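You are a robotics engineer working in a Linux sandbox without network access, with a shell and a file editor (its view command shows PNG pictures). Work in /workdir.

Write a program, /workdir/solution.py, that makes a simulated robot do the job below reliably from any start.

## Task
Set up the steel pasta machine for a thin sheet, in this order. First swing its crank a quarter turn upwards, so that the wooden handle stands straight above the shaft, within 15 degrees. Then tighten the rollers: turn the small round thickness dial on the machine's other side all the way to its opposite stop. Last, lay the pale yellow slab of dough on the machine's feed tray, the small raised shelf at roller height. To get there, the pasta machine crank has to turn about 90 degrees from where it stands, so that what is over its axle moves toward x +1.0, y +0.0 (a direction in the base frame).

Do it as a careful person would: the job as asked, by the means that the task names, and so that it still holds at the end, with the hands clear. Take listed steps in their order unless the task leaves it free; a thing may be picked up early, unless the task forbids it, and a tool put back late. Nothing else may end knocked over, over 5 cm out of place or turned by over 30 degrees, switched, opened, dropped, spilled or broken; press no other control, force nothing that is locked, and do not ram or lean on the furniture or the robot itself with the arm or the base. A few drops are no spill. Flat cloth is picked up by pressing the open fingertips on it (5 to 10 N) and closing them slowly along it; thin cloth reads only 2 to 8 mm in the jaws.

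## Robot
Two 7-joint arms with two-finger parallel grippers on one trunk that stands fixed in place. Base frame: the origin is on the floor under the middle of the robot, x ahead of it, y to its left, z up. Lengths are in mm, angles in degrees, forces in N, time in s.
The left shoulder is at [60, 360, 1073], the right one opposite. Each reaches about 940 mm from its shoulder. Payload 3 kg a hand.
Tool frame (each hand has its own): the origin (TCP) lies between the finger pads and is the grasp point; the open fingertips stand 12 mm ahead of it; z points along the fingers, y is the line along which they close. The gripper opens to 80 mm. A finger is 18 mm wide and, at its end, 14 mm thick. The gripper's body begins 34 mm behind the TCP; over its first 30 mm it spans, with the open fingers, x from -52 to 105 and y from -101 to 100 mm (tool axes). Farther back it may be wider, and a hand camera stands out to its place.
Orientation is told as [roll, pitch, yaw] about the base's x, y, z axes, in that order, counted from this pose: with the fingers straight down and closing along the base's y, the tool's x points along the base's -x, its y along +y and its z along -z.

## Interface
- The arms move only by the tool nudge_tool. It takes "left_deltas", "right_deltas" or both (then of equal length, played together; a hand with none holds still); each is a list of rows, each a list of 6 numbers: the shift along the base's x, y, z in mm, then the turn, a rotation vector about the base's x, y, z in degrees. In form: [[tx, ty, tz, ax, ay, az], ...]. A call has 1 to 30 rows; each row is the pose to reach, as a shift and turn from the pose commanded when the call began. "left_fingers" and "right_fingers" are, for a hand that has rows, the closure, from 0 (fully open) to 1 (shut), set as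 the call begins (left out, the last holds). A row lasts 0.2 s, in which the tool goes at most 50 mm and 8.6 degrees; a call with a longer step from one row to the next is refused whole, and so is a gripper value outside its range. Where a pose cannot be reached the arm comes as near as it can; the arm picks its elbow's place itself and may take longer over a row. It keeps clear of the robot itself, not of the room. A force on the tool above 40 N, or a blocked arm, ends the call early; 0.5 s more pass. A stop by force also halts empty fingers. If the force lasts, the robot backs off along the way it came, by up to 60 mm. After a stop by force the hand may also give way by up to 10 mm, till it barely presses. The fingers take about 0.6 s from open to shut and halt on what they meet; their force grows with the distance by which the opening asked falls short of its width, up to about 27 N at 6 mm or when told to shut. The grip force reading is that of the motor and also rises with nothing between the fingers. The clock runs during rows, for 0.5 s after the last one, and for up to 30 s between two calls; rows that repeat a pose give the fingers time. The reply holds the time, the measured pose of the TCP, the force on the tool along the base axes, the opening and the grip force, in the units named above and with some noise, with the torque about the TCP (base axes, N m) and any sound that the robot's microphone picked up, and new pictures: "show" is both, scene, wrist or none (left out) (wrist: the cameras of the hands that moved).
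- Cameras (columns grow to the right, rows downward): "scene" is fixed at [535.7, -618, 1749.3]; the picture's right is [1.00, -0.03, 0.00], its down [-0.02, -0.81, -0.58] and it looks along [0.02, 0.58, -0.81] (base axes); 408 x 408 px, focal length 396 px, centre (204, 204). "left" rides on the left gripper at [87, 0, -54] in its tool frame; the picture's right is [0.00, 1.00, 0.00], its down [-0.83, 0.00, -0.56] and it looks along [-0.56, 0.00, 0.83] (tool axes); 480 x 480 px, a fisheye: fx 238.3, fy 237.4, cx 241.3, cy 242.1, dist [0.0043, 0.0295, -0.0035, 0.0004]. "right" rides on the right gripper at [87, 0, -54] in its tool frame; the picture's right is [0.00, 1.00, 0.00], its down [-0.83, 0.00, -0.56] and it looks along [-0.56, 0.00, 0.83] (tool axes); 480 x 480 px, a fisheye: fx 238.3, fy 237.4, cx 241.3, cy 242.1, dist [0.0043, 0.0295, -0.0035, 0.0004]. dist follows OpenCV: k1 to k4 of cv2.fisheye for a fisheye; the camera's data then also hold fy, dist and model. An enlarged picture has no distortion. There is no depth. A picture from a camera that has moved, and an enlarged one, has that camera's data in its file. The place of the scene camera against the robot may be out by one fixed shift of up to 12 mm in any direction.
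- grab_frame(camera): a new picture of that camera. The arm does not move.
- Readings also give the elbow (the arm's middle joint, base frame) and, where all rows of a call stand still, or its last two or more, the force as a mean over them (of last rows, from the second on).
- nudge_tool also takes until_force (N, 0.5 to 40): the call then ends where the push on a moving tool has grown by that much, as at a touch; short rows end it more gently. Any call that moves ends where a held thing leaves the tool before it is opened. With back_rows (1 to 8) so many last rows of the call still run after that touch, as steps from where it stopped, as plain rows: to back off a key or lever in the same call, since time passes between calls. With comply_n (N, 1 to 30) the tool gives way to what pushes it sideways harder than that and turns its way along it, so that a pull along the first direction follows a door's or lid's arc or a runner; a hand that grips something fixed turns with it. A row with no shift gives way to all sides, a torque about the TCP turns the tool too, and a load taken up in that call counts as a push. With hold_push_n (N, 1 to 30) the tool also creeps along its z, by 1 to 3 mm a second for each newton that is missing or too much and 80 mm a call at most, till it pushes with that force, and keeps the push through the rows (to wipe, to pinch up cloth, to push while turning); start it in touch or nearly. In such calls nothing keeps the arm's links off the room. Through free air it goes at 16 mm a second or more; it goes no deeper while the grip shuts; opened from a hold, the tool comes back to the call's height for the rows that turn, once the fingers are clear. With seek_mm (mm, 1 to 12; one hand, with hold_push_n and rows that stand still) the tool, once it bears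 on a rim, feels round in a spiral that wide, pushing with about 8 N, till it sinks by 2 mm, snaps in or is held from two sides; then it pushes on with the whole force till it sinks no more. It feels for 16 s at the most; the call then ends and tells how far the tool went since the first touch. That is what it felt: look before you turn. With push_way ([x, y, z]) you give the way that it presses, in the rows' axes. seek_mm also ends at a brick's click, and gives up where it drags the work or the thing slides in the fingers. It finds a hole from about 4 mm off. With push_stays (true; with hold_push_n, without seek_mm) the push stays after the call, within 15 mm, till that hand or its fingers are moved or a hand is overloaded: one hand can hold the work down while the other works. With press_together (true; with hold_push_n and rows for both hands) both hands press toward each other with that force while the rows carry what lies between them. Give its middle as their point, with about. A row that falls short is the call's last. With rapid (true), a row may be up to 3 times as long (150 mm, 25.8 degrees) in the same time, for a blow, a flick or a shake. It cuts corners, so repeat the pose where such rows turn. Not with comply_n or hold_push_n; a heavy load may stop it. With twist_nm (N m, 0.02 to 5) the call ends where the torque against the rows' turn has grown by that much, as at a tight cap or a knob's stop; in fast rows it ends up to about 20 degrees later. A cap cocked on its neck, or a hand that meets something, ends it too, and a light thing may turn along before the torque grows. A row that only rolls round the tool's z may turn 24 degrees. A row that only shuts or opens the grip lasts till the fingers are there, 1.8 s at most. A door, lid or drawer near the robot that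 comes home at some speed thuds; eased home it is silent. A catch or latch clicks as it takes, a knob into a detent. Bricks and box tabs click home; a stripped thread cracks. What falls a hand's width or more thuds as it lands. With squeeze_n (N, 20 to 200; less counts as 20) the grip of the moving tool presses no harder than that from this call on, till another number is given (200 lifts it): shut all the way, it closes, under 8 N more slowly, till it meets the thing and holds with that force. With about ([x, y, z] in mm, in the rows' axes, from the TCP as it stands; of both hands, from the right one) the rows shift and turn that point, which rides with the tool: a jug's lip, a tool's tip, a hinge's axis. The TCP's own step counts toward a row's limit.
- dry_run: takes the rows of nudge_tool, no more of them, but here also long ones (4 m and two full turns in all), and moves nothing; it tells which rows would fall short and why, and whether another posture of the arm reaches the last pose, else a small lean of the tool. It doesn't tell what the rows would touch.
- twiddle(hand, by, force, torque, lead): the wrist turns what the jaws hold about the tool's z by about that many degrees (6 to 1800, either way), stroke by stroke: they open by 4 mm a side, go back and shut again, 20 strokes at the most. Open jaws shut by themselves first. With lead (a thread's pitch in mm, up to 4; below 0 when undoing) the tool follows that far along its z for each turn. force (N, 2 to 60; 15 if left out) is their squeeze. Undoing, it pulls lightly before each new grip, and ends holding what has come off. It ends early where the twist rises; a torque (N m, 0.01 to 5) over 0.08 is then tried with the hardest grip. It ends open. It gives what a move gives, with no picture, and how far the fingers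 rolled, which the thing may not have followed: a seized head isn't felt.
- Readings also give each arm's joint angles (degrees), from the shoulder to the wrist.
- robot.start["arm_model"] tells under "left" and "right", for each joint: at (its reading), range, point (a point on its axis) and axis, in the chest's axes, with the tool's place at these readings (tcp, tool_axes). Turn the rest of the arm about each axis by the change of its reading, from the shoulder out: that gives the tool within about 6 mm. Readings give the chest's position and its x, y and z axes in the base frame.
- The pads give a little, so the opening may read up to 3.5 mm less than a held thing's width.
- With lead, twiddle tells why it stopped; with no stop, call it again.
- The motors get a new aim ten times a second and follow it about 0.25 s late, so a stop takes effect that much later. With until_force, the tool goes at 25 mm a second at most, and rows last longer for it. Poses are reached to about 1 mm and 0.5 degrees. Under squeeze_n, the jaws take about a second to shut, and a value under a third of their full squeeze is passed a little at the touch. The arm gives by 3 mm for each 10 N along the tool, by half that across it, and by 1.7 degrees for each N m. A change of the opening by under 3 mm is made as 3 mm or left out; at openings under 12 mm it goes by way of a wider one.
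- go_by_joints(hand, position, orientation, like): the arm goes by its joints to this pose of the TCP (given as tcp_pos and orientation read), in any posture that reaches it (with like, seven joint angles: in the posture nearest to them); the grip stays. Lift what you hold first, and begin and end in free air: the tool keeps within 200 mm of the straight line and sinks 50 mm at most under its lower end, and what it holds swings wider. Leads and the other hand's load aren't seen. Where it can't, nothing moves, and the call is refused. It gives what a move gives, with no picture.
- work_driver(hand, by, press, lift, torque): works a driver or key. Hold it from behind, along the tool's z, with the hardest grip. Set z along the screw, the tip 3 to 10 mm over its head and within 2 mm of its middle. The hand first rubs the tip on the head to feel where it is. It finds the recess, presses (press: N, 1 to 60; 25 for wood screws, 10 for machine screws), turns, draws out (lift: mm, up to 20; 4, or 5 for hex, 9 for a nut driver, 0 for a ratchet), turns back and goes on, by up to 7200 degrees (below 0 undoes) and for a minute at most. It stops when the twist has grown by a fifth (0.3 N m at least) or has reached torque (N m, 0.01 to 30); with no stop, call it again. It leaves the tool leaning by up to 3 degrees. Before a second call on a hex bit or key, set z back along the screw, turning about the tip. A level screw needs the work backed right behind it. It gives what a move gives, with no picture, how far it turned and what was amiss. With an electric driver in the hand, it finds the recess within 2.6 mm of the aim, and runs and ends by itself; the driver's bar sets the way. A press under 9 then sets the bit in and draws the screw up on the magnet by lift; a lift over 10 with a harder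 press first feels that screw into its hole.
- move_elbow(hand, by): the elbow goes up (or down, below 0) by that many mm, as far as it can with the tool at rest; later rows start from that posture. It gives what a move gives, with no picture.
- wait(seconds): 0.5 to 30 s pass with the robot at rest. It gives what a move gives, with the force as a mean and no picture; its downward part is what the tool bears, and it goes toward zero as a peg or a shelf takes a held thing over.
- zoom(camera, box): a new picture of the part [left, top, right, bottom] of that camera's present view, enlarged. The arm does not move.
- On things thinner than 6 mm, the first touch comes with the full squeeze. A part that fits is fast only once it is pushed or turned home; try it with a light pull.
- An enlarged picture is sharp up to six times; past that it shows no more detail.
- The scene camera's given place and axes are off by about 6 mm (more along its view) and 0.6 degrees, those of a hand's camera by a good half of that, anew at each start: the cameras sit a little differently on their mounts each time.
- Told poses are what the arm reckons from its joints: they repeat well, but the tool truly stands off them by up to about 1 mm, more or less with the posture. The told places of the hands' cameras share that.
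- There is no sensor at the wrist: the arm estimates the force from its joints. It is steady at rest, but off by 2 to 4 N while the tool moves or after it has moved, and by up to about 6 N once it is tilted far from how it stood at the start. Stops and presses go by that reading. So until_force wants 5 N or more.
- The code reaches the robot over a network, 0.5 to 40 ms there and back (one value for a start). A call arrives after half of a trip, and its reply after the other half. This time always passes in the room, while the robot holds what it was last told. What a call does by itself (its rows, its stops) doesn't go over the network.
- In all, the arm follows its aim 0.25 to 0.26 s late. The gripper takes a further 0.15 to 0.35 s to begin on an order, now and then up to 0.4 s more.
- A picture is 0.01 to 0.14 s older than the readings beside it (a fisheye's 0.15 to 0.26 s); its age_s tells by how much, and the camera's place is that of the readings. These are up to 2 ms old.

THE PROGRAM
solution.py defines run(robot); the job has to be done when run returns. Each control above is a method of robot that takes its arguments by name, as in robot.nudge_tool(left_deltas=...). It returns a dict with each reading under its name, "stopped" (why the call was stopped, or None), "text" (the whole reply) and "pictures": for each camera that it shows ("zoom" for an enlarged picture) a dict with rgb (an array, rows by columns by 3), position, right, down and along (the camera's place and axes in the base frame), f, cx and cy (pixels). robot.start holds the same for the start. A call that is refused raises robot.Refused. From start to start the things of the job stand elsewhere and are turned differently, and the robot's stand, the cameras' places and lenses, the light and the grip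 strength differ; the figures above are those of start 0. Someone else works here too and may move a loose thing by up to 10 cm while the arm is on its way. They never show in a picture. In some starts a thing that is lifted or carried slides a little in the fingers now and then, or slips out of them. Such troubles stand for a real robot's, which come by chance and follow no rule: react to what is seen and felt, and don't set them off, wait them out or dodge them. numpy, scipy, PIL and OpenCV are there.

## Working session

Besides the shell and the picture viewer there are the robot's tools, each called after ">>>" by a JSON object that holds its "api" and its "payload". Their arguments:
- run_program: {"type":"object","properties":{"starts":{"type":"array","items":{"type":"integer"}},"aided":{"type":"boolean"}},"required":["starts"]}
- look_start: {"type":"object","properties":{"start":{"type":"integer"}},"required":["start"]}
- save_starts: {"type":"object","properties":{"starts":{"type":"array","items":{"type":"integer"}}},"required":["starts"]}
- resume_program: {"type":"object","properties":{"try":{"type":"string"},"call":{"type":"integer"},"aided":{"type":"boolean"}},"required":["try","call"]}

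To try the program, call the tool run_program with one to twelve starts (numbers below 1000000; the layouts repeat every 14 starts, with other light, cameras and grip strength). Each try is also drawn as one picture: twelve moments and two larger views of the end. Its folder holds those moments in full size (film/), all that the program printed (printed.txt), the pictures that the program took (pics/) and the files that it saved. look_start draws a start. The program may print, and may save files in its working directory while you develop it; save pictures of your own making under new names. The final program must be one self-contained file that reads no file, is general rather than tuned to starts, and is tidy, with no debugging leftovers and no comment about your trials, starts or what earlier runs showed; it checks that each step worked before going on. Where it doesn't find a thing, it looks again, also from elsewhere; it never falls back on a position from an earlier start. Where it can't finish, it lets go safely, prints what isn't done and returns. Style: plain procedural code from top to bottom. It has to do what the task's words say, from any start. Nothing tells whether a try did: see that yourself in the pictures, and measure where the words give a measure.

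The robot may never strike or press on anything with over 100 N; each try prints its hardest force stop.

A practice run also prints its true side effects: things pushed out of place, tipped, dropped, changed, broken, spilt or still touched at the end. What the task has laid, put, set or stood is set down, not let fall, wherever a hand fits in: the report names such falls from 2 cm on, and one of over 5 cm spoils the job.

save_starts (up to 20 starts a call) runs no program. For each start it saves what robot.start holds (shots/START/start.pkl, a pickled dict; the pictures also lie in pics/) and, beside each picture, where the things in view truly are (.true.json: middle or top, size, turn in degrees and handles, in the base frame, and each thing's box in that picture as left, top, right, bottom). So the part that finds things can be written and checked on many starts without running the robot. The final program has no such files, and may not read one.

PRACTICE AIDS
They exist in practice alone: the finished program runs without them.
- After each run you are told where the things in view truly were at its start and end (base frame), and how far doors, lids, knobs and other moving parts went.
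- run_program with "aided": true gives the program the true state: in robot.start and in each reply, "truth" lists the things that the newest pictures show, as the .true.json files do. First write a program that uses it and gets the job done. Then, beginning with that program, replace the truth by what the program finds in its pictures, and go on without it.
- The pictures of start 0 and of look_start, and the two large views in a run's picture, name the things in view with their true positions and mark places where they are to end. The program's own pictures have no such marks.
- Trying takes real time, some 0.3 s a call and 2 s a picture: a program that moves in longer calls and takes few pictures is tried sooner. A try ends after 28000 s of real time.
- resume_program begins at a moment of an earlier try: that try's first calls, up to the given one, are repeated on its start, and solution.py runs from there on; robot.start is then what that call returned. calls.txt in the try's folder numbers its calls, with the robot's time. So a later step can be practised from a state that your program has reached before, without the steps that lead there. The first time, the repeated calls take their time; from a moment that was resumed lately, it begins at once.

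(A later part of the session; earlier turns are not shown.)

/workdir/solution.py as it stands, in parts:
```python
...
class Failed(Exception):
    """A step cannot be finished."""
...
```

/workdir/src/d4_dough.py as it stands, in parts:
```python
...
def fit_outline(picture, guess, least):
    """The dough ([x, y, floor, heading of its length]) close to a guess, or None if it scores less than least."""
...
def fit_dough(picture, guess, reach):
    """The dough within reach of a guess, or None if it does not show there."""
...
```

```bash
cd /workdir; ls; ls src; cat build.py; wc -l src/*.py; cat src/d4_dough.py
```

```text
build.py
data.py
dev.py
exp1.py
mont.py
pics
runs
shots
solution.py
src
src_bak1
start0
v
a2_model.py
a_head.py
b_move.py
c_plan.py
d1_see.py
d2_fit.py
d3_parts.py
d4_dough.py
d5_measure.py
e_steps.py
z_fault.py
z_log.py
import sys,re
parts=['a_head','a2_model','b_move','c_plan','d1_see','d2_fit','d3_parts','d4_dough','d5_measure','e_steps']
s=''.join(open(f'/workdir/src/{p}.py').read() for p in parts)
if 'final' in sys.argv:
    s=''.join(l for l in s.splitlines(True) if not re.match(r'\s*(LOG\(|SAVE\(|global DBG)',l))
else: s+=open('/workdir/src/z_log.py').read()
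compile(s,'s','exec'); open('/workdir/solution.py','w').write(s); print(len(s.splitlines()),'lines')
   48 src/a2_model.py
   63 src/a_head.py
   67 src/b_move.py
  222 src/c_plan.py
  106 src/d1_see.py
   69 src/d2_fit.py
   46 src/d3_parts.py
   72 src/d4_dough.py
  111 src/d5_measure.py
  232 src/e_steps.py
   20 src/z_fault.py
   43 src/z_log.py
 1099 total


# ---------------------------------------------------------------- finding the dough

def yellowness(picture):
    """How much more yellow than wood, steel and white things each pixel is."""
    yellow = cv2.GaussianBlur(picture["log"] @ np.float32([-1.5, 2.5, -1]), (0, 0), 1)
    return yellow - np.median(yellow[100:300, 100:380])


def yellow_spots(picture, grid):
    """On a level grid with 3 mm steps, how much each point looks like the middle of the dough (up to 1)."""
    pixels, seen = project(picture, grid)
    yellow = sample(yellowness(picture), pixels)
    yellow = np.clip(yellow / 0.12, -0.3, 1.3) * (seen & (yellow < 0.6))
    radius = np.linalg.norm(level_grid([0, 0, 0], 66, 3), axis=2)
    core, ring = radius < 28, abs(radius - 62) < 2
    around = cv2.dilate(cv2.GaussianBlur(yellow, (0, 0), 4), ring.astype(np.uint8))
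    return (cv2.filter2D(yellow, -1, core / core.sum()) - np.maximum(around, 0)) * seen


def outline_scores(picture, yellow, poses, scale):
    """For poses of the dough, how well its outline runs along an edge with the more yellow side within (up to 1)."""
    turns = Rotation.from_euler("z", poses[:, 3:], degrees=True).as_matrix()
    layers = project(picture, np.einsum("nij,lkj->nlki", turns, DOUGH_SHAPE) + poses[:, None, None, :3])[0]
    normals = (np.roll(layers[:, 1], 1, 1) - np.roll(layers[:, 1], -1, 1))[..., ::-1] * [1, -1]
    normals /= np.linalg.norm(normals, axis=2, keepdims=True) + 1e-9
    outermost = (layers * normals[:, None]).sum(3, keepdims=True).argmax(1, keepdims=True)
    offsets = np.array([-7, -3.5, -1.5, -0.5, 0.5, 1.5, 3.5, 7]) / scale
    beside = np.take_along_axis(layers, outermost, 1)[:, 0, :, None] + normals[:, :, None] * offsets[:, None]
    step = sample(yellow, beside) @ [0.5, 0.5, 0, 0, 0, 0, -0.5, -0.5]
    edge = np.abs(np.diff(sample(picture["log"], beside[:, :, 2:6]), axis=2)).mean(3).max(2)
    return (np.tanh(step / 0.07) + edge / (edge + 0.05)).mean(1) / 2


def fit_outline(picture, guess, least):
    """The dough ([x, y, floor, heading of its length]) close to a guess, or None if it scores less than least."""
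    sight = guess[:3] + [0, 0, 12] - picture["position"]
    scale = np.linalg.norm(sight) / picture["f"]
    spread = np.array([[6, 0, 0, 0], [0, 6, 0, 0], [*(8 * sight / sight[2]), 0], [0, 0, 0, 15]])
    yellow = cv2.GaussianBlur(yellowness(picture), (0, 0), 1.2 / scale)
    random = np.random.default_rng(0)
    poses = np.array([[*guess[:3], heading] for heading in range(0, 360, 9)])
    for count, size in ((100, 1), (40, 0.4), (20, 0.2), (12, 0.1)):
        poses = np.repeat(poses, count, 0) + size * random.normal(size=(40 * count, 4)) @ spread
        scores = outline_scores(picture, yellow, poses, scale) - 0.01 * np.abs(poses[:, 2] - guess[2]) / 8
        poses = poses[np.argsort(-scores)[:40]]
    global DBG; DBG=(DBG[0], scores.max())
    return poses[0] if scores.max() > least else None


def fit_dough(picture, guess, reach):
    """The dough within reach of a guess, or None if it does not show there."""
    grid = level_grid(guess[:3] + [0, 0, 12], reach + 66, 3)
    spots = np.where(np.linalg.norm(grid[..., :2] - guess[:2], axis=2) <= reach, yellow_spots(picture, grid), 0)
    spot = grid[np.unravel_index(spots.argmax(), spots.shape)]
    global DBG; DBG=(spots.max(), 0)
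    return fit_outline(picture, spot - [0, 0, 12], 0.5) if spots.max() > 0.17 else None


def search_dough(pictures, machine, doubted):
    """The place on the counter or on the machine where the pictures agree best on something like the dough.

    Doubted places, where a closer look did not show it, count less.
    """
    found = []
    for middle, half in (([-20, -140, 6], 480), ([20, 0, 132], 150)):
        grid = level_grid(to_base(machine, middle) + [0, 0, 12], half, 3)
        spots = sum(np.clip(yellow_spots(picture, grid), 0, 1) for picture in pictures)
        spots -= 0.6 * sum(np.linalg.norm(grid - place[:3], axis=2) < 60 for place in doubted)
        found.append((spots.max(), *grid[np.unravel_index(spots.argmax(), spots.shape)]))
    return np.r_[np.subtract(max(found)[1:], [0, 0, 12]), machine[3]]
```

```bash
cd /workdir; cat src/e_steps.py
```

```text
# ---------------------------------------------------------------- the three steps

def come_in(world, plan):
    """Bring the planned hand to where it is ready to grip; returns the pictures taken on the way."""
    hand, way, pictures = plan["hand"], plan["route"][:5], []
    for k, pose in enumerate(way):
        world["way out"] = hand, way[max(k - 1, 0)::-1]
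        move(world, hand, pose)
        if k in (1, 2, 3):
            pictures.append(follow_machine(world, hand))
    set_opening(world, hand, REGRIP_OPENING)
    return pictures


def turn_part(world, plan, place, angle, stroke, width, squeeze):
    """Grip a turning part (place gives its grip point for an angle), turn with it by stroke, and let go."""
    hand = plan["hand"]
    first = plan["first"] + max(-stroke, 0)
    arc = [side_grip(world["machine"], place(angle + part), plan, first + part)
           for part in np.linspace(0, stroke, int(abs(stroke) / 3) + 2)]
    move(world, hand, backed(arc[0], 70))
    try:
        move(world, hand, arc[0], step=10, until_force=15)
        if abs(set_opening(world, hand, 0, squeeze_n=squeeze) - width) > 5:
            raise Failed("the fingers did not close on the part")
        LOG(world, "gripped")
        nudge(world, hand, [np.concatenate(difference(arc[0], pose)) for pose in arc[1:]])
        LOG(world, "turned")
    finally:
        set_opening(world, hand, REGRIP_OPENING)
        free = tool_pose(world, hand)[0], arc[0][1]
        move(world, hand, free, backed(free, 70), step=15)


def raise_crank(world):
    """Swing the crank upright in strokes, gripping its handle from the side."""
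    plan = plan_crank(world, world["machine"], world["crank"])
    LOG(world, plan)
    pictures = come_in(world, plan) + [follow_machine(world, plan["hand"])]
    angle = measure_crank(world, pictures)
    for _ in range(8):
        if angle is None:
            raise Failed("the crank's handle does not show")
        world["crank"] = angle
        if abs(90 - angle) < 6:
            return
        stroke = np.clip(90 - angle, -plan["sweep"], plan["sweep"])
        turn_part(world, plan, handle_place, angle, stroke, HANDLE_WIDTH, 20)
        angle = measure_crank(world, [follow_machine(world, plan["hand"], 1.5)], angle + stroke)
    raise Failed("the handle does not come upright")


def tighten_dial(world):
    """Turn the dial in strokes until its mark points up and no longer follows the fingers."""
    plan = plan_dial(world, world["machine"])
    LOG(world, plan)
    come_in(world, plan)
    angle = measure_dial(world, plan)
    for _ in range(14):
        stroke = np.clip(195 - angle, 15, plan["sweep"])
        turn_part(world, plan, lambda _: DIAL_GRIP, angle, stroke, DIAL_WIDTH, 200)
        before, angle = angle, measure_dial(world, plan)
        if angle > 172 and angle - before < stroke - 8:
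            return
    raise Failed("the dial does not come to its stop")


def push_clear(world, hand):
    """With one of the open fingers, push the dough a little toward the handy place."""
    place, axes = raised(tool_pose(world, hand), 1)
    side = np.sign(axes[:, 1] @ (to_base(world["machine"], HANDY_PLACE) - place))
    LOG(world, "dough pushed", side)
    move(world, hand, (place, axes), (place + 55 * side * axes[:, 1], axes), step=4, until_force=10)


def adjusted_grip(world, plan, dough):
    """The planned grip, shifted and turned to where the dough lies now, if the arm can still carry it from there."""
    heading = plan["heading"] + wrap(2 * (dough[3] + plan["skew"] - plan["heading"])) / 2
    if abs(heading - plan["heading"]) < 20:    # so little the closing fingers set right
        heading = plan["heading"]
    grip = top_grip(dough, dough[2], heading, plan["lean"])
    if np.linalg.norm(grip[0][:2] - plan["route"][3][0][:2]) > 12 or heading != plan["heading"]:
        route = [raised(grip, 45), grip, *carry_route(world["machine"], grip, plan["route"][-3], plan["lane"])]
        if route_costs(world, plan["hand"], world["machine"], 90, [route])[0] > COST_LIMIT:
            raise Failed("the dough has been moved and needs another grip")
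    return grip


def straddle_dough(world, plan, dough):
    """Follow the dough down, also if it is moved, until it lies between the open fingers.

    The fingertips end on what the dough lies on, so that the pads will reach below its rounded rim.
    If a finger lands on a higher edge beside it, the dough is first pushed clear of that edge.
    """
    hand, grip, heights = plan["hand"], plan["route"][3], [110, 45, 0]
    may_push = dough[2] < world["machine"][2] + 60
    move(world, hand, *plan["route"][:3])
    for _ in range(16):
        seen = see_dough(world, hand, dough, 130) if heights else dough_at_fingers(world, hand)
        if seen is None and heights:
            raise Failed("the dough is not where it was seen")
        along, across, _ = (99, 99, 99) if seen is None else np.abs(to_machine(dough, seen[:3]))
        if not heights:
            if along < 25 and across < 7:
                if not may_push or tool_pose(world, hand)[0][2] < grip[0][2] + 6.5:
                    return
                push_clear(world, hand)
                may_push = False
            heights = [110, 45, 0]
        else:
            dough = seen
            if heights == [0] and max(along / 2, across) > 5:
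                heights = [45, 0]
        grip = adjusted_grip(world, plan, dough)
        height = heights.pop(0)
        if height:
            move(world, hand, at_height(dough, tool_pose(world, hand), 55), raised(grip, height), step=20)
        else:
            move(world, hand, raised(grip, 16), step=4, until_force=8)
            nudge(world, hand, line([0, 0, -1, 0, 0, 0], [0, 0, -26, 0, 0, 0], 26), until_force=8)
            LOG(world, "touch", round(tool_pose(world, hand)[0][2] - grip[0][2], 1))
    raise Failed("the dough does not lie still")


def close_on_dough(world, hand):
    """Close the fingers softly, and wait until they have come to rest."""
    widths = [set_opening(world, hand, DOUGH_OPENING, squeeze_n=20)]
    for _ in range(12):
        nudge(world, hand, np.zeros((2, 6)))
        widths.append(world["reading"][hand + "_gripper_width"])
        if len(widths) > 3 and np.ptp(widths[-3:]) < 1:
            break
    LOG(world, "dough gripped", widths)


def carry_dough(world, plan):
    """Grip the dough softly, carry it to its goal and lower it there; on any trouble, go back the same way."""
    hand = plan["hand"]
    close_on_dough(world, hand)
    goal = to_base(world["machine"], plan["goal"])
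    lay = top_grip(goal, goal[2], plan["end"], plan["lean"])
    passed = [tool_pose(world, hand)]
    try:
        for pose in carry_route(world["machine"], passed[0], lay, plan["lane"]):
            move(world, hand, pose, step=20)
            passed.append(pose)
            if dough_at_fingers(world, hand) is None:
                raise Failed("the dough is not in the fingers")
    except Failed:
        move(world, hand, *passed[:0:-1], step=20)
        if dough_at_fingers(world, hand) is not None:
            move(world, hand, passed[0], step=10)
        raise
    with contextlib.suppress(Failed):    # a touch ends the descent
        move(world, hand, lay, step=2.5, until_force=10)
    LOG(world, "dough gripped", "laid")


def move_dough(world, plan, dough):
    """Carry out a plan for the dough; the hand ends open, above where it stopped."""
    hand = plan["hand"]
    LOG(world, plan)
    try:
        straddle_dough(world, plan, dough)
        carry_dough(world, plan)
    finally:
        place, axes = at_height(world["machine"], tool_pose(world, hand), 220)
        middle = (plan["heading"] + plan["end"]) / 2
        heading = middle + wrap(np.degrees(np.arctan2(-axes[0, 1], axes[1, 1])) - middle)
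        world["way out"] = hand, [halfway_out(hand, place, heading), (PARK[hand], DOWN)]
        set_opening(world, hand, 80)
        move(world, hand, (place, axes), step=20)


def on_tray(world, dough):
    """Whether the dough was found, and near the middle of the feed tray."""
    return dough is not None and (np.abs(to_machine(world["machine"], dough[:3]) - TRAY) < [18, 28, 14]).all()


def lay_dough(world):
    """Move the dough to the tray, by way of a handier place if need be, and see that it lies there."""
    dough = find_dough(world)
    if on_tray(world, dough):
        return
    try:
        plan = plan_dough(world, world["machine"], dough, TRAY, TRAY_ANGLES)
    except Failed:
        move_dough(world, plan_dough(world, world["machine"], dough, HANDY_PLACE, {0: 0, -15: 5}), dough)
        withdraw(world)
        dough = find_dough(world)
        plan = plan_dough(world, world["machine"], dough, TRAY, TRAY_ANGLES)
    move_dough(world, plan, dough)
    follow_machine(world, plan["hand"])
    if not on_tray(world, see_dough(world, plan["hand"], np.r_[to_base(world["machine"], TRAY), 0], 60)):
        raise Failed("the dough does not lie on the tray")


def check_crank(world):
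    """See that the crank still stands upright, and set it again if not."""
    hand = go_over(world, world["machine"], [-60, -90, 0])
    angle = measure_crank(world, [follow_machine(world, hand)], 90)
    withdraw(world)
    if angle is None or abs(90 - angle) > 10:
        raise_crank(world)


def run(robot):
    """Do the steps in their order, each with a few tries."""
    start = robot.start
    world = {"robot": robot, "arms": start["arm_model"], "reading": start, "crank": 0.0, "lost": True}
    world["first pictures"] = [prepare(start["pictures"][camera], camera, start.get(camera + "_gripper_width"))
                               for camera in CAMERAS]
    steps = [("swing the crank upright", raise_crank, 4), ("turn the dial to its stop", tighten_dial, 4),
             ("lay the dough on the tray", lay_dough, 7), ("see that the crank still stands", check_crank, 2)]
    for k, (name, step, tries) in enumerate(steps):
        for _ in range(tries):
            try:
                try:
                    if world["lost"]:
                        find_machine(world)
                    step(world)
                    break
                finally:
                    withdraw(world)
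            except (Failed, robot.Refused) as trouble:
                print(f"Could not {name} this time: {trouble}")
        else:
            print("Not done:", "; ".join(name for name, _, _ in steps[k:]))
            break
    SAVE(world)
```

```bash
cd /workdir; cat src/d5_measure.py; cat src/a_head.py src/b_move.py; cat src/z_fault.py src/z_log.py; cat /tmp/l.sh
```

```text
# ---------------------------------------------------------------- looking and measuring

def go_over(world, machine, place):
    """Bring a hand's camera over a place of the machine's frame, and return that hand."""
    plan = plan_look(world, machine, to_base(machine, place))
    world["way out"] = plan["hand"], plan["route"][:1]
    move(world, plan["hand"], *plan["route"])
    return plan["hand"]


def find_machine(world):
    """Find the machine from afar for each possible counter height, and pick among these by a look from above."""
    pictures = world.pop("first pictures", [])
    for shift in ([0, 0, 0], [120, 0, 20]):
        for hand in HANDS:
            park(world, hand, shift)
        pictures += [look(world, camera) for camera in CAMERAS]
        _, machine, lead = search_machine(pictures, [600, 0, np.median(COUNTER_HEIGHTS)], 900)
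        if lead > 1.3:
            break
    for hand in HANDS:
        park(world, hand)
    scores, poses, _ = zip(*[search_machine(pictures, [*machine[:2], floor], 340) for floor in COUNTER_HEIGHTS])
    machine[2] = max(machine[2], poses[np.argmax(scores)][2])
    picture = look(world, go_over(world, machine, [-110, 0, 0]))
    withdraw(world)
    doubt = np.diag(np.r_[9, 9, 5, 1.5, [2, 2, 4, 0.3, 0.3, 0.3] * 2] ** 2)
    states, _, qualities = zip(*[fit_machine(picture, np.r_[pose, np.zeros(12)], doubt) for pose in poses])
    best = np.multiply(scores, qualities).argmax()
    LOG(world, "found", np.round(states[best][:4]), round(lead, 2), np.round(scores), np.round(qualities, 2))
    if qualities[best] < 0.22:
        raise Failed("the machine does not show")
    machine = states[best][:4]
    world.update(machine=machine, state=np.r_[machine, np.zeros(12)], covariance=doubt, lost=False)


def follow_machine(world, hand, slide=0.0):
    """Take and return a picture, and refine by it the machine's pose, which may have slid or been pushed."""
    picture = look(world, hand)
    doubts = [np.diag(np.r_[mm, mm, 0, mm / 4, [0] * 12] ** 2) for mm in (slide, 12)]
    slid, pushed = (fit_machine(picture, world["state"], world["covariance"] + doubt) for doubt in doubts)
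    state, covariance, quality = pushed if pushed[2] > slid[2] + 0.05 else slid
    LOG(world, "fit", np.round(state[:4], 1), round(slid[2], 2), round(pushed[2], 2))
    if quality < 0.13:
        world["lost"] = True
        raise Failed("the machine is not where it was seen")
    world.update(machine=state[:4], state=state, covariance=covariance)
    return picture


def measure_crank(world, pictures, expected=None):
    """The crank's angle, or None if the pictures do not show its handle."""
    angles = np.arange(-100, 200, 1.0)
    views = [remounted(picture, world["state"]) for picture in pictures]
    scores = np.mean([handle_scores(view, world["machine"], angles) for view in views], 0)
    bias = 0 if expected is None else 0.15 * np.exp(-0.5 * ((angles - expected) / 8) ** 2)
    best = (scores + bias).argmax()
    LOG(world, "crank", angles[best], round(scores[best], 2))
    return angles[best] if scores[best] > 0.3 else None


def measure_dial(world, plan):
    """The angle of the dial's mark, seen from before the dial."""
    hand = plan["hand"]
    for swing, distance in ((0, 70), (12, 45), (24, 85)):
        if swing:
            move(world, hand, backed(side_grip(world["machine"], DIAL_GRIP, plan, plan["first"] + swing), distance))
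        picture = follow_machine(world, hand, 1.5)
        angle = mark_angle(remounted(picture, world["state"]), world["machine"])
        LOG(world, "dial", angle and round(angle))
        if angle is not None:
            return angle
    raise Failed("the dial's mark does not show")


def see_dough(world, hand, guess, reach):
    """The dough within reach of a guess, from a new picture of the hand's camera, or None."""
    return fit_dough(remounted(look(world, hand), world["state"]), guess, reach)


def dough_at_fingers(world, hand):
    """The dough if a new picture shows its outline between the fingers, or None."""
    guess = np.r_[tool_pose(world, hand)[0] - [0, 0, 14], 0]
    dough = fit_outline(remounted(look(world, hand), world["state"]), guess, 0.58)
    LOG(world, "dough at fingers", dough if dough is None else np.round(dough - guess, 1), np.round(DBG, 2))
    return dough if dough is not None and (np.abs(dough - guess)[:3] < [26, 26, 20]).all() else None


def find_dough(world):
    """Find the dough from afar and confirm it from above, from several places if need be; the hands end parked."""
    machine = world["machine"]
    pictures = [remounted(look(world, camera), world["state"]) for camera in CAMERAS]
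    places = to_base(machine, [[-60, -100, 0], [-60, -330, 0], [0, 0, 0], [-60, 250, 0]])
    doubted = []
    for place in [search_dough(pictures, machine, doubted), *places]:
        try:
            plan = plan_look(world, machine, place)
        except Failed:
            continue
        move(world, plan["hand"], *plan["route"])
        pictures.append(remounted(look(world, plan["hand"]), world["state"]))
        park(world, plan["hand"])
        guess = search_dough(pictures, machine, doubted)
        dough = fit_dough(pictures[-1], guess, 40)
        LOG(world, "dough found", np.round(place), dough if dough is None else np.round(dough, 1), np.round(DBG, 2))
        if dough is not None:
            return dough
        doubted.append(guess)
    raise Failed("the dough does not show")
"""Set up the pasta machine: crank upright, thickness dial to its other stop, dough on the feed tray.

Places on the machine are given in its own frame, in mm: the origin lies on the counter under the
gap between the rollers, u points toward the feed tray, v toward the dial and z up.
"""
import contextlib
import itertools

import cv2
import numpy as np
from scipy import ndimage
from scipy.spatial.transform import Rotation

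HANDS = ("left", "right")
CAMERAS = ("scene", *HANDS)
DOWN = np.diag([-1.0, 1.0, -1.0])                 # tool axes at orientation [0, 0, 0]
PARK = {"left": np.array([370.0, 300.0, 1240.0]), "right": np.array([370.0, -320.0, 1240.0])}
COUNTER_HEIGHTS = (760, 800, 840, 880, 920, 960, 1000)
COST_LIMIT = 300                                  # routes that cost more are not taken

CRANK_SHAFT = np.array([-13.0, -148.0, 100.0])    # on the shaft's line, beside the middle of the handle
CRANK_RADIUS = 70.0
HANDLE_WIDTH = 22.0
DIAL_FACE = np.array([13.0, 115.5, 100.0])
DIAL_GRIP = np.array([13.0, 117.0, 100.0])
DIAL_WIDTH = 34.0
TRAY = np.array([48.5, 0.0, 132.0])
TRAY_ANGLES = {angle: 32 * np.cos(np.radians(angle)) ** 2 for angle in range(-90, 91, 15)}    # best across the tray
HANDY_PLACE = np.array([-105.0, -230.0, 0.0])     # where the dough is regripped if one grip cannot do it
REGRIP_OPENING = 52.0                             # clear of the handle and of the dial
DOUGH_OPENING = 53.0                              # holds the dough without denting it


class Failed(Exception):
    """A step cannot be finished."""


# ---------------------------------------------------------------- geometry

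def rot(axis, degrees):
    return Rotation.from_euler(axis, degrees, degrees=True).as_matrix()


def wrap(degrees):
    return (degrees + 180.0) % 360.0 - 180.0


def line(a, b, count):
    return np.linspace(np.array(a, float), np.array(b, float), count)


def to_base(machine, points):
    """Points of the machine's frame in the base frame; machine is [x, y, z, yaw]."""
    return np.asarray(points, float) @ rot("z", machine[3]).T + machine[:3]


def to_machine(machine, points):
    return (np.asarray(points, float) - machine[:3]) @ rot("z", machine[3])


def handle_place(angle):
    """Middle of the wooden handle; the crank's angle is 0 toward the robot and 90 upright."""
    return CRANK_SHAFT + rot("y", angle) @ [-CRANK_RADIUS, 0.0, 0.0]


# ---------------------------------------------------------------- moving

def tool_pose(world, hand):
    """The hand's pose: the place of its TCP and its axes as columns."""
    reading = world["reading"]
    turn = Rotation.from_euler("xyz", reading[hand + "_orientation"], degrees=True).as_matrix()
    return np.array(reading[hand + "_tcp_pos"]), turn @ DOWN


def difference(start, end):
    """Shift and rotation vector (degrees) from one pose to another."""
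    return end[0] - start[0], Rotation.from_matrix(end[1] @ start[1].T).as_rotvec(degrees=True)


def nudge(world, hand, rows, **options):
    """Play rows, hold the last one a moment, and return why the call was stopped, if it was."""
    rows = np.vstack([rows, rows[-1]]).tolist()
    world["reading"] = world["robot"].nudge_tool(**{hand + "_deltas": rows}, **options)
    return world["reading"]["stopped"]


def move(world, hand, *targets, step=35, **options):
    """Go to each pose in a straight line, by at most step mm a row.

    A soft grip can read as lost while it still holds, so that stop is passed over and left to the camera.
    """
    for target in targets:
        for _ in range(5):
            shift, turn = difference(tool_pose(world, hand), target)
            if np.linalg.norm(shift) < 0.7 and np.linalg.norm(turn) < 0.4:
                break
            count = int(max(np.linalg.norm(shift) / step, np.linalg.norm(turn) / 6)) + 1
            rows = np.outer(np.arange(1, count + 1)[:28] / count, np.r_[shift, turn])
            stopped = nudge(world, hand, rows, **options)
            if stopped and "left the tool" not in stopped:
                raise Failed(stopped)
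            shift, turn = difference(tool_pose(world, hand), target)
            if np.linalg.norm(shift) < 3 and np.linalg.norm(turn) < 2:
                break
        else:
            raise Failed(f"the {hand} hand does not get to its pose")


def set_opening(world, hand, opening, **options):
    """Open or close the fingers of a hand at rest; returns the width that they reach."""
    nudge(world, hand, np.zeros((5, 6)), **{hand + "_fingers": max(1 - opening / 80, 0)}, **options)
    return world["reading"][hand + "_gripper_width"]


def park(world, hand, shift=0):
    """Raise the hand and bring it to its resting place, or that shift away from it."""
    place, axes = tool_pose(world, hand)
    move(world, hand, (np.r_[place[:2], max(place[2], PARK[hand][2] - 90)], axes), (PARK[hand] + shift, DOWN))


def withdraw(world):
    """Let go, and take the working hand out the way it came, or else straight up."""
    hand, way_out = world.pop("way out", (None, []))
    if hand:
        set_opening(world, hand, max(REGRIP_OPENING, world["reading"][hand + "_gripper_width"]))
        try:
            move(world, hand, *way_out)
        except Failed:
            park(world, hand)
        set_opening(world, hand, 80)

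import sys
FAULTS=FFF   # machine y -> (waypoint, fraction)
_move=move; COUNT=[0]
def move(world,hand,*targets,**o):
    if sys._getframe(1).f_code.co_name=='carry_dough' and COUNT[0]<99 and targets:
        k,f=FAULTS[min(FAULTS,key=lambda y:abs(y-world['machine'][1]))]
        if COUNT[0]==k:
            p,a=tool_pose(world,hand)
            _move(world,hand,(p+f*(targets[0][0]-p),a),**o)
            set_opening(world,hand,66); set_opening(world,hand,55); COUNT[0]=99
            print('DROP',k,f,np.round(to_machine(world['machine'],tool_pose(world,hand)[0])))
        COUNT[0]+=1
    return _move(world,hand,*targets,**o)

_pd=plan_dough; N=[0]
def plan_dough(world,machine,dough,goal,angles):
    N[0]+=1
    if N[0]==1 and FAULTS[min(FAULTS,key=lambda y:abs(y-machine[1]))][0]==99: print('STAGE'); raise Failed('x')
    return _pd(world,machine,dough,goal,angles)


import pickle
np.set_printoptions(suppress=True)
LOGS=[]; LINES=[]; DBG=(0,0); TRUTH={}
def LOG(world, what, *more):
    r=world["reading"]
    if isinstance(what,dict): what='plan '+' '.join(str(v if isinstance(v,str) else round(v)) for k,v in what.items() if k not in('route','goal'))
    T=''
    if TRUTH:
        t=TRUTH['pasta machine feed tray']; yaw=t['yaw']+90
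        if what in('fit','found'): T=np.round(np.r_[np.array(t['top'])-rot('z',yaw)@[47,0,132],yaw],1)
        if what=='crank': T=TRUTH['pasta machine crank']['now']-90
        if what=='dial': T=180-TRUTH['pasta machine thickness dial']['now']
        if what.startswith('dough'): d=TRUTH['slab of pasta dough']; T=(d['centre'],d['yaw'],d['tilt'])
    if what in('gripped','turned','touch','dough gripped'):
        h=min(HANDS,key=lambda h:r[h+'_tcp_pos'][2]); T=T,(r[h+'_ft_force'],r[h+'_wrist_torque'],r[h+'_gripper_width'],r[h+'_grip_force'],r.get('stopped'))
    LINES.append(' '.join(str(x) for x in (r['t'],what,*more,'#',T)))
    LOGS.append((what,{k:v for k,v in r.items() if k not in('pictures','arm_model')}))
    open('log.txt','w').write('\n'.join(LINES)+'\n')
def SAVE(world):
    pickle.dump(LOGS,open('log.pkl','wb'))
def look(world,camera):
    r=world['robot'].grab_frame(camera=camera)
    if 'truth' in r:
        if not TRUTH: TRUTH.update({t['name']:t for t in world['robot'].start['truth']})
        TRUTH.update({t['name']:t for t in r['truth']})
    p=r['pictures'][camera]
    LOGS.append(('pic',{'camera':camera,'state':world.get('state'),'pic':{k:v for k,v in p.items() if k!='rgb'},'T':dict(TRUTH),'seen':[t['name'] for t in r.get('truth',[])],'reading':{k:v for k,v in world['reading'].items() if k not in('pictures','arm_model','truth')}}))
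    return prepare(p, camera, world["reading"].get(camera + "_gripper_width"))

_see_dough=see_dough
def see_dough(world,hand,guess,reach):
    dough=_see_dough(world,hand,guess,reach)
    LOG(world, "dough", dough if dough is None else np.round(dough, 1), np.round(DBG, 2))
    return dough


_nudge=nudge
def nudge(world,hand,rows,**o):
    r=_nudge(world,hand,rows,**o)
    if r and 'left the tool' in r: LOG(world,'LEFT',len(rows),list(o))
    return r
awk '/dough found/{f=1} f' /workdir/runs/$1/log.txt | grep -v " fit " | sed -E 's/\.0([],) ])/\1/g; s/ +/ /g; s/dough //; s/, \(\[[^]]*\], \[[^]]*\],/ w/; s/"stopped.*/STOP/' | cut -c1-${2:-120}
```

```bash
cd /workdir; python3 - <<'E'
import re
p='src/d4_dough.py'; s=open(p).read()
s=s.replace('''def fit_dough(picture, guess, reach):
    """The dough within reach of a guess, or None if it does not show there."""''','''def fit_dough(picture, guess, reach, least):
    """The dough within reach of a guess, or None if no outline there scores more than least."""''')
s=s.replace('fit_outline(picture, spot - [0, 0, 12], 0.5)','fit_outline(picture, spot - [0, 0, 12], least)')
open(p,'w').write(s)
p='src/d5_measure.py'; s=open(p).read()
s=s.replace('world["state"]), guess, reach)','world["state"]), guess, reach, 0.42)')
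s=s.replace('fit_dough(pictures[-1], guess, 40)','fit_dough(pictures[-1], guess, 40, 0.5)')
open(p,'w').write(s)
p='src/e_steps.py'; s=open(p).read()
s=s.replace('''        if seen is None and heights:
            raise Failed("the dough is not where it was seen")
''','''        if seen is None and len(heights) == 3:    # from far above it may not show
            seen = dough
        if seen is None and heights:
            raise Failed("the dough is not where it was seen")
''')
s=s.replace('lay_dough, 7)','lay_dough, 9)')
open(p,'w').write(s)
E
python3 build.py; grep -n "fit_dough" solution.py
```

```text
1081 lines
673:def fit_dough(picture, guess, reach, least):
773:    return fit_dough(remounted(look(world, hand), world["state"]), guess, reach, 0.42)
799:        dough = fit_dough(pictures[-1], guess, 40, 0.5)
```

>>> {"api": "run_program", "payload": {"starts": [76,79,65], "aided": true}}

```text
start 76: the program ran to its end; ended at 326 s after 167 calls; force stops 0; side effects: none; picture: runs/041_start76/film.png
truly, at the start (base frame, mm): pasta machine crank middle [762.0, -14.0, 980.0], turned to 90.0 degrees (shut 0.0, open 360.0); pasta machine thickness dial middle [807.0, 44.0, 980.0], turned to 180.0 degrees (shut 0.0, open 180.0); slab of pasta dough middle [730.0, -350.0, 899.0], turned 180.0 degrees; pasta machine feed tray top [842.0, 30.0, 1012.0], turned -90.0 degrees; baking chest corks drawer middle [717.0, 497.0, 1318.0], slid to 0.0 (shut 0.0, open 115.0); baking chest stock drawer middle [717.0, 497.0, 1408.0], slid to 0.0 (shut 0.0, open 115.0); baking chest crown caps drawer middle [839.0, 497.0, 1318.0], slid to 0.0 (shut 0.0, open 115.0); plastic board middle [730.0, -350.0, 885.0], turned 180.0 degrees; baking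 chest mushroom drawer middle [839.0, 497.0, 1408.0], slid to -0.0 (shut 0.0, open 115.0); pasta machine middle [738.0, 30.0, 952.0], turned -90.0 degrees; radicchio leaf middle [730.0, 370.0, 892.0], turned -90.0 degrees
truly, at the end (base frame, mm): pasta machine crank middle [784.0, -13.0, 1000.0], turned to 177.6 degrees (shut 0.0, open 360.0); pasta machine thickness dial middle [813.0, 45.0, 980.0], turned to -0.0 degrees (shut 0.0, open 180.0); slab of pasta dough middle [848.0, 31.0, 1020.0], turned -145.0 degrees; pasta machine feed tray top [845.0, 30.0, 1012.0], turned -91.0 degrees; balcony door middle [191.0, 627.0, 1107.0], slid to 0.0 (shut 0.0, open 425.0); baking chest corks drawer middle [717.0, 497.0, 1318.0], slid to 0.0 (shut 0.0, open 115.0); baking chest stock drawer middle [717.0, 497.0, 1408.0], slid to 0.0 (shut 0.0, open 115.0)
truly, parts that move: pasta machine crank turns from 0 (shut) to 360 (open) degrees: 90 at the start, 90 to 177.7 on the way, 177.6 at the end; pasta machine thickness dial turns from 0 (shut) to 180 (open) degrees: 180 at the start, -0 to 180 on the way, -0 at the end; baking chest corks drawer slides from 0 (shut) to 115 (open) mm: 0 at the start, 0 to 0 on the way, 0 at the end; baking chest stock drawer slides from 0 (shut) to 115 (open) mm: 0 at the start, 0 to 0 on the way, 0 at the end; baking chest crown caps drawer slides from 0 (shut) to 115 (open) mm: 0 at the start, 0 to 0 on the way, 0 at the end; baking chest mushroom drawer slides from 0 (shut) to 115 (open) mm: -0 at the start, -0 to -0 on the way, -0 at the end; balcony door slides from 0 (shut) to 425 (open) mm: 0 at the start, 0 to 0 on the way, 0 at the end; salad spinner crank turns from 0 (shut) to 360 (open) degrees: 0 at the start, 0 to 0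 on the way, 0 at the end

start 79: the program ran to its end; ended at 274 s after 144 calls; force stops 0; side effects: none; picture: runs/041_start79/film.png
truly, at the start (base frame, mm): pasta machine crank middle [759.0, 186.0, 980.0], turned to 90.0 degrees (shut 0.0, open 360.0); pasta machine thickness dial middle [804.0, 245.0, 980.0], turned to 180.0 degrees (shut 0.0, open 180.0); slab of pasta dough middle [727.0, -150.0, 899.0], turned 180.0 degrees; pasta machine feed tray top [839.0, 230.0, 1012.0], turned -90.0 degrees; plastic board middle [727.0, -150.0, 885.0], turned -180.0 degrees; pasta machine middle [735.0, 230.0, 952.0], turned -90.0 degrees; radicchio leaf middle [705.0, 577.0, 892.0], turned 30.0 degrees; radicchio leaf middle [630.0, 620.0, 892.0], turned -90.0 degrees; salad plate middle [680.0, 620.0, 889.0], turned 180.0 degrees
truly, at the end (base frame, mm): pasta machine crank middle [777.0, 187.0, 1000.0], turned to 176.4 degrees (shut 0.0, open 360.0); pasta machine thickness dial middle [804.0, 246.0, 980.0], turned to -0.0 degrees (shut 0.0, open 180.0); slab of pasta dough middle [839.0, 231.0, 1020.0], turned -121.0 degrees; pasta machine feed tray top [838.0, 232.0, 1012.0], turned -89.0 degrees
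truly, parts that move: pasta machine crank turns from 0 (shut) to 360 (open) degrees: 90 at the start, 89.9 to 176.5 on the way, 176.4 at the end; pasta machine thickness dial turns from 0 (shut) to 180 (open) degrees: 180 at the start, -0 to 180 on the way, -0 at the end; bench tool unit top drawer slides from 0 (shut) to 560 (open) mm: 0 at the start, 0 to 0 on the way, 0 at the end; salad spinner crank turns from 0 (shut) to 360 (open) degrees: 0 at the start, 0 to 0 on the way, 0 at the end; salad spinner lid turns from 0 (shut) to 100 (open) degrees: -0 at the start, -0 to -0 on the way, -0 at the end; salad spinner basket turns from 0 (shut) to 360 (open) degrees: 0 at the start, 0 to 0 on the way, 0 at the end; kitchen scale tare button slides from 0 (shut) to 2 (open) mm: -0 at the start, -0 to -0 on the way, -0 at the end

start 65: the program ran to its end; ended at 349 s after 182 calls; force stops 0; side effects: none; picture: runs/041_start65/film.png
truly, at the start (base frame, mm): pasta machine crank middle [759.0, 186.0, 980.0], turned to 90.0 degrees (shut 0.0, open 360.0); pasta machine thickness dial middle [804.0, 245.0, 980.0], turned to 180.0 degrees (shut 0.0, open 180.0); slab of pasta dough middle [727.0, -150.0, 899.0], turned 180.0 degrees; pasta machine feed tray top [839.0, 230.0, 1012.0], turned -90.0 degrees; radicchio leaf middle [630.0, 620.0, 892.0], turned -90.0 degrees; radicchio leaf middle [705.0, 577.0, 892.0], turned 30.0 degrees; salad plate middle [680.0, 620.0, 889.0], turned 180.0 degrees; plastic board middle [727.0, -150.0, 885.0], turned -180.0 degrees; radicchio leaf middle [705.0, 663.0, 892.0], turned 150.0 degrees; pasta machine middle [735.0, 230.0, 952.0], turned -90.0 degrees
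truly, at the end (base frame, mm): pasta machine crank middle [782.0, 185.0, 1000.0], turned to 179.0 degrees (shut 0.0, open 360.0); pasta machine thickness dial middle [810.0, 243.0, 980.0], turned to -0.0 degrees (shut 0.0, open 180.0); slab of pasta dough middle [848.0, 224.0, 1020.0], turned -120.0 degrees; pasta machine feed tray top [843.0, 228.0, 1012.0], turned -91.0 degrees
truly, parts that move: pasta machine crank turns from 0 (shut) to 360 (open) degrees: 90 at the start, 90 to 179 on the way, 179 at the end; pasta machine thickness dial turns from 0 (shut) to 180 (open) degrees: 180 at the start, -0 to 180 on the way, -0 at the end; bench tool unit top drawer slides from 0 (shut) to 560 (open) mm: 0 at the start, 0 to 0 on the way, 0 at the end; salad spinner crank turns from 0 (shut) to 360 (open) degrees: 0 at the start, 0 to 0 on the way, 0 at the end; salad spinner lid turns from 0 (shut) to 100 (open) degrees: -0 at the start, -0 to -0 on the way, -0 at the end; salad spinner basket turns from 0 (shut) to 360 (open) degrees: 0 at the start, 0 to 0 on the way, 0 at the end; kitchen scale tare button slides from 0 (shut) to 2 (open) mm: -0 at the start, -0 to -0 on the way, -0 at the end
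Could not lay the dough on the tray this time: the dough is not in the fingers
```

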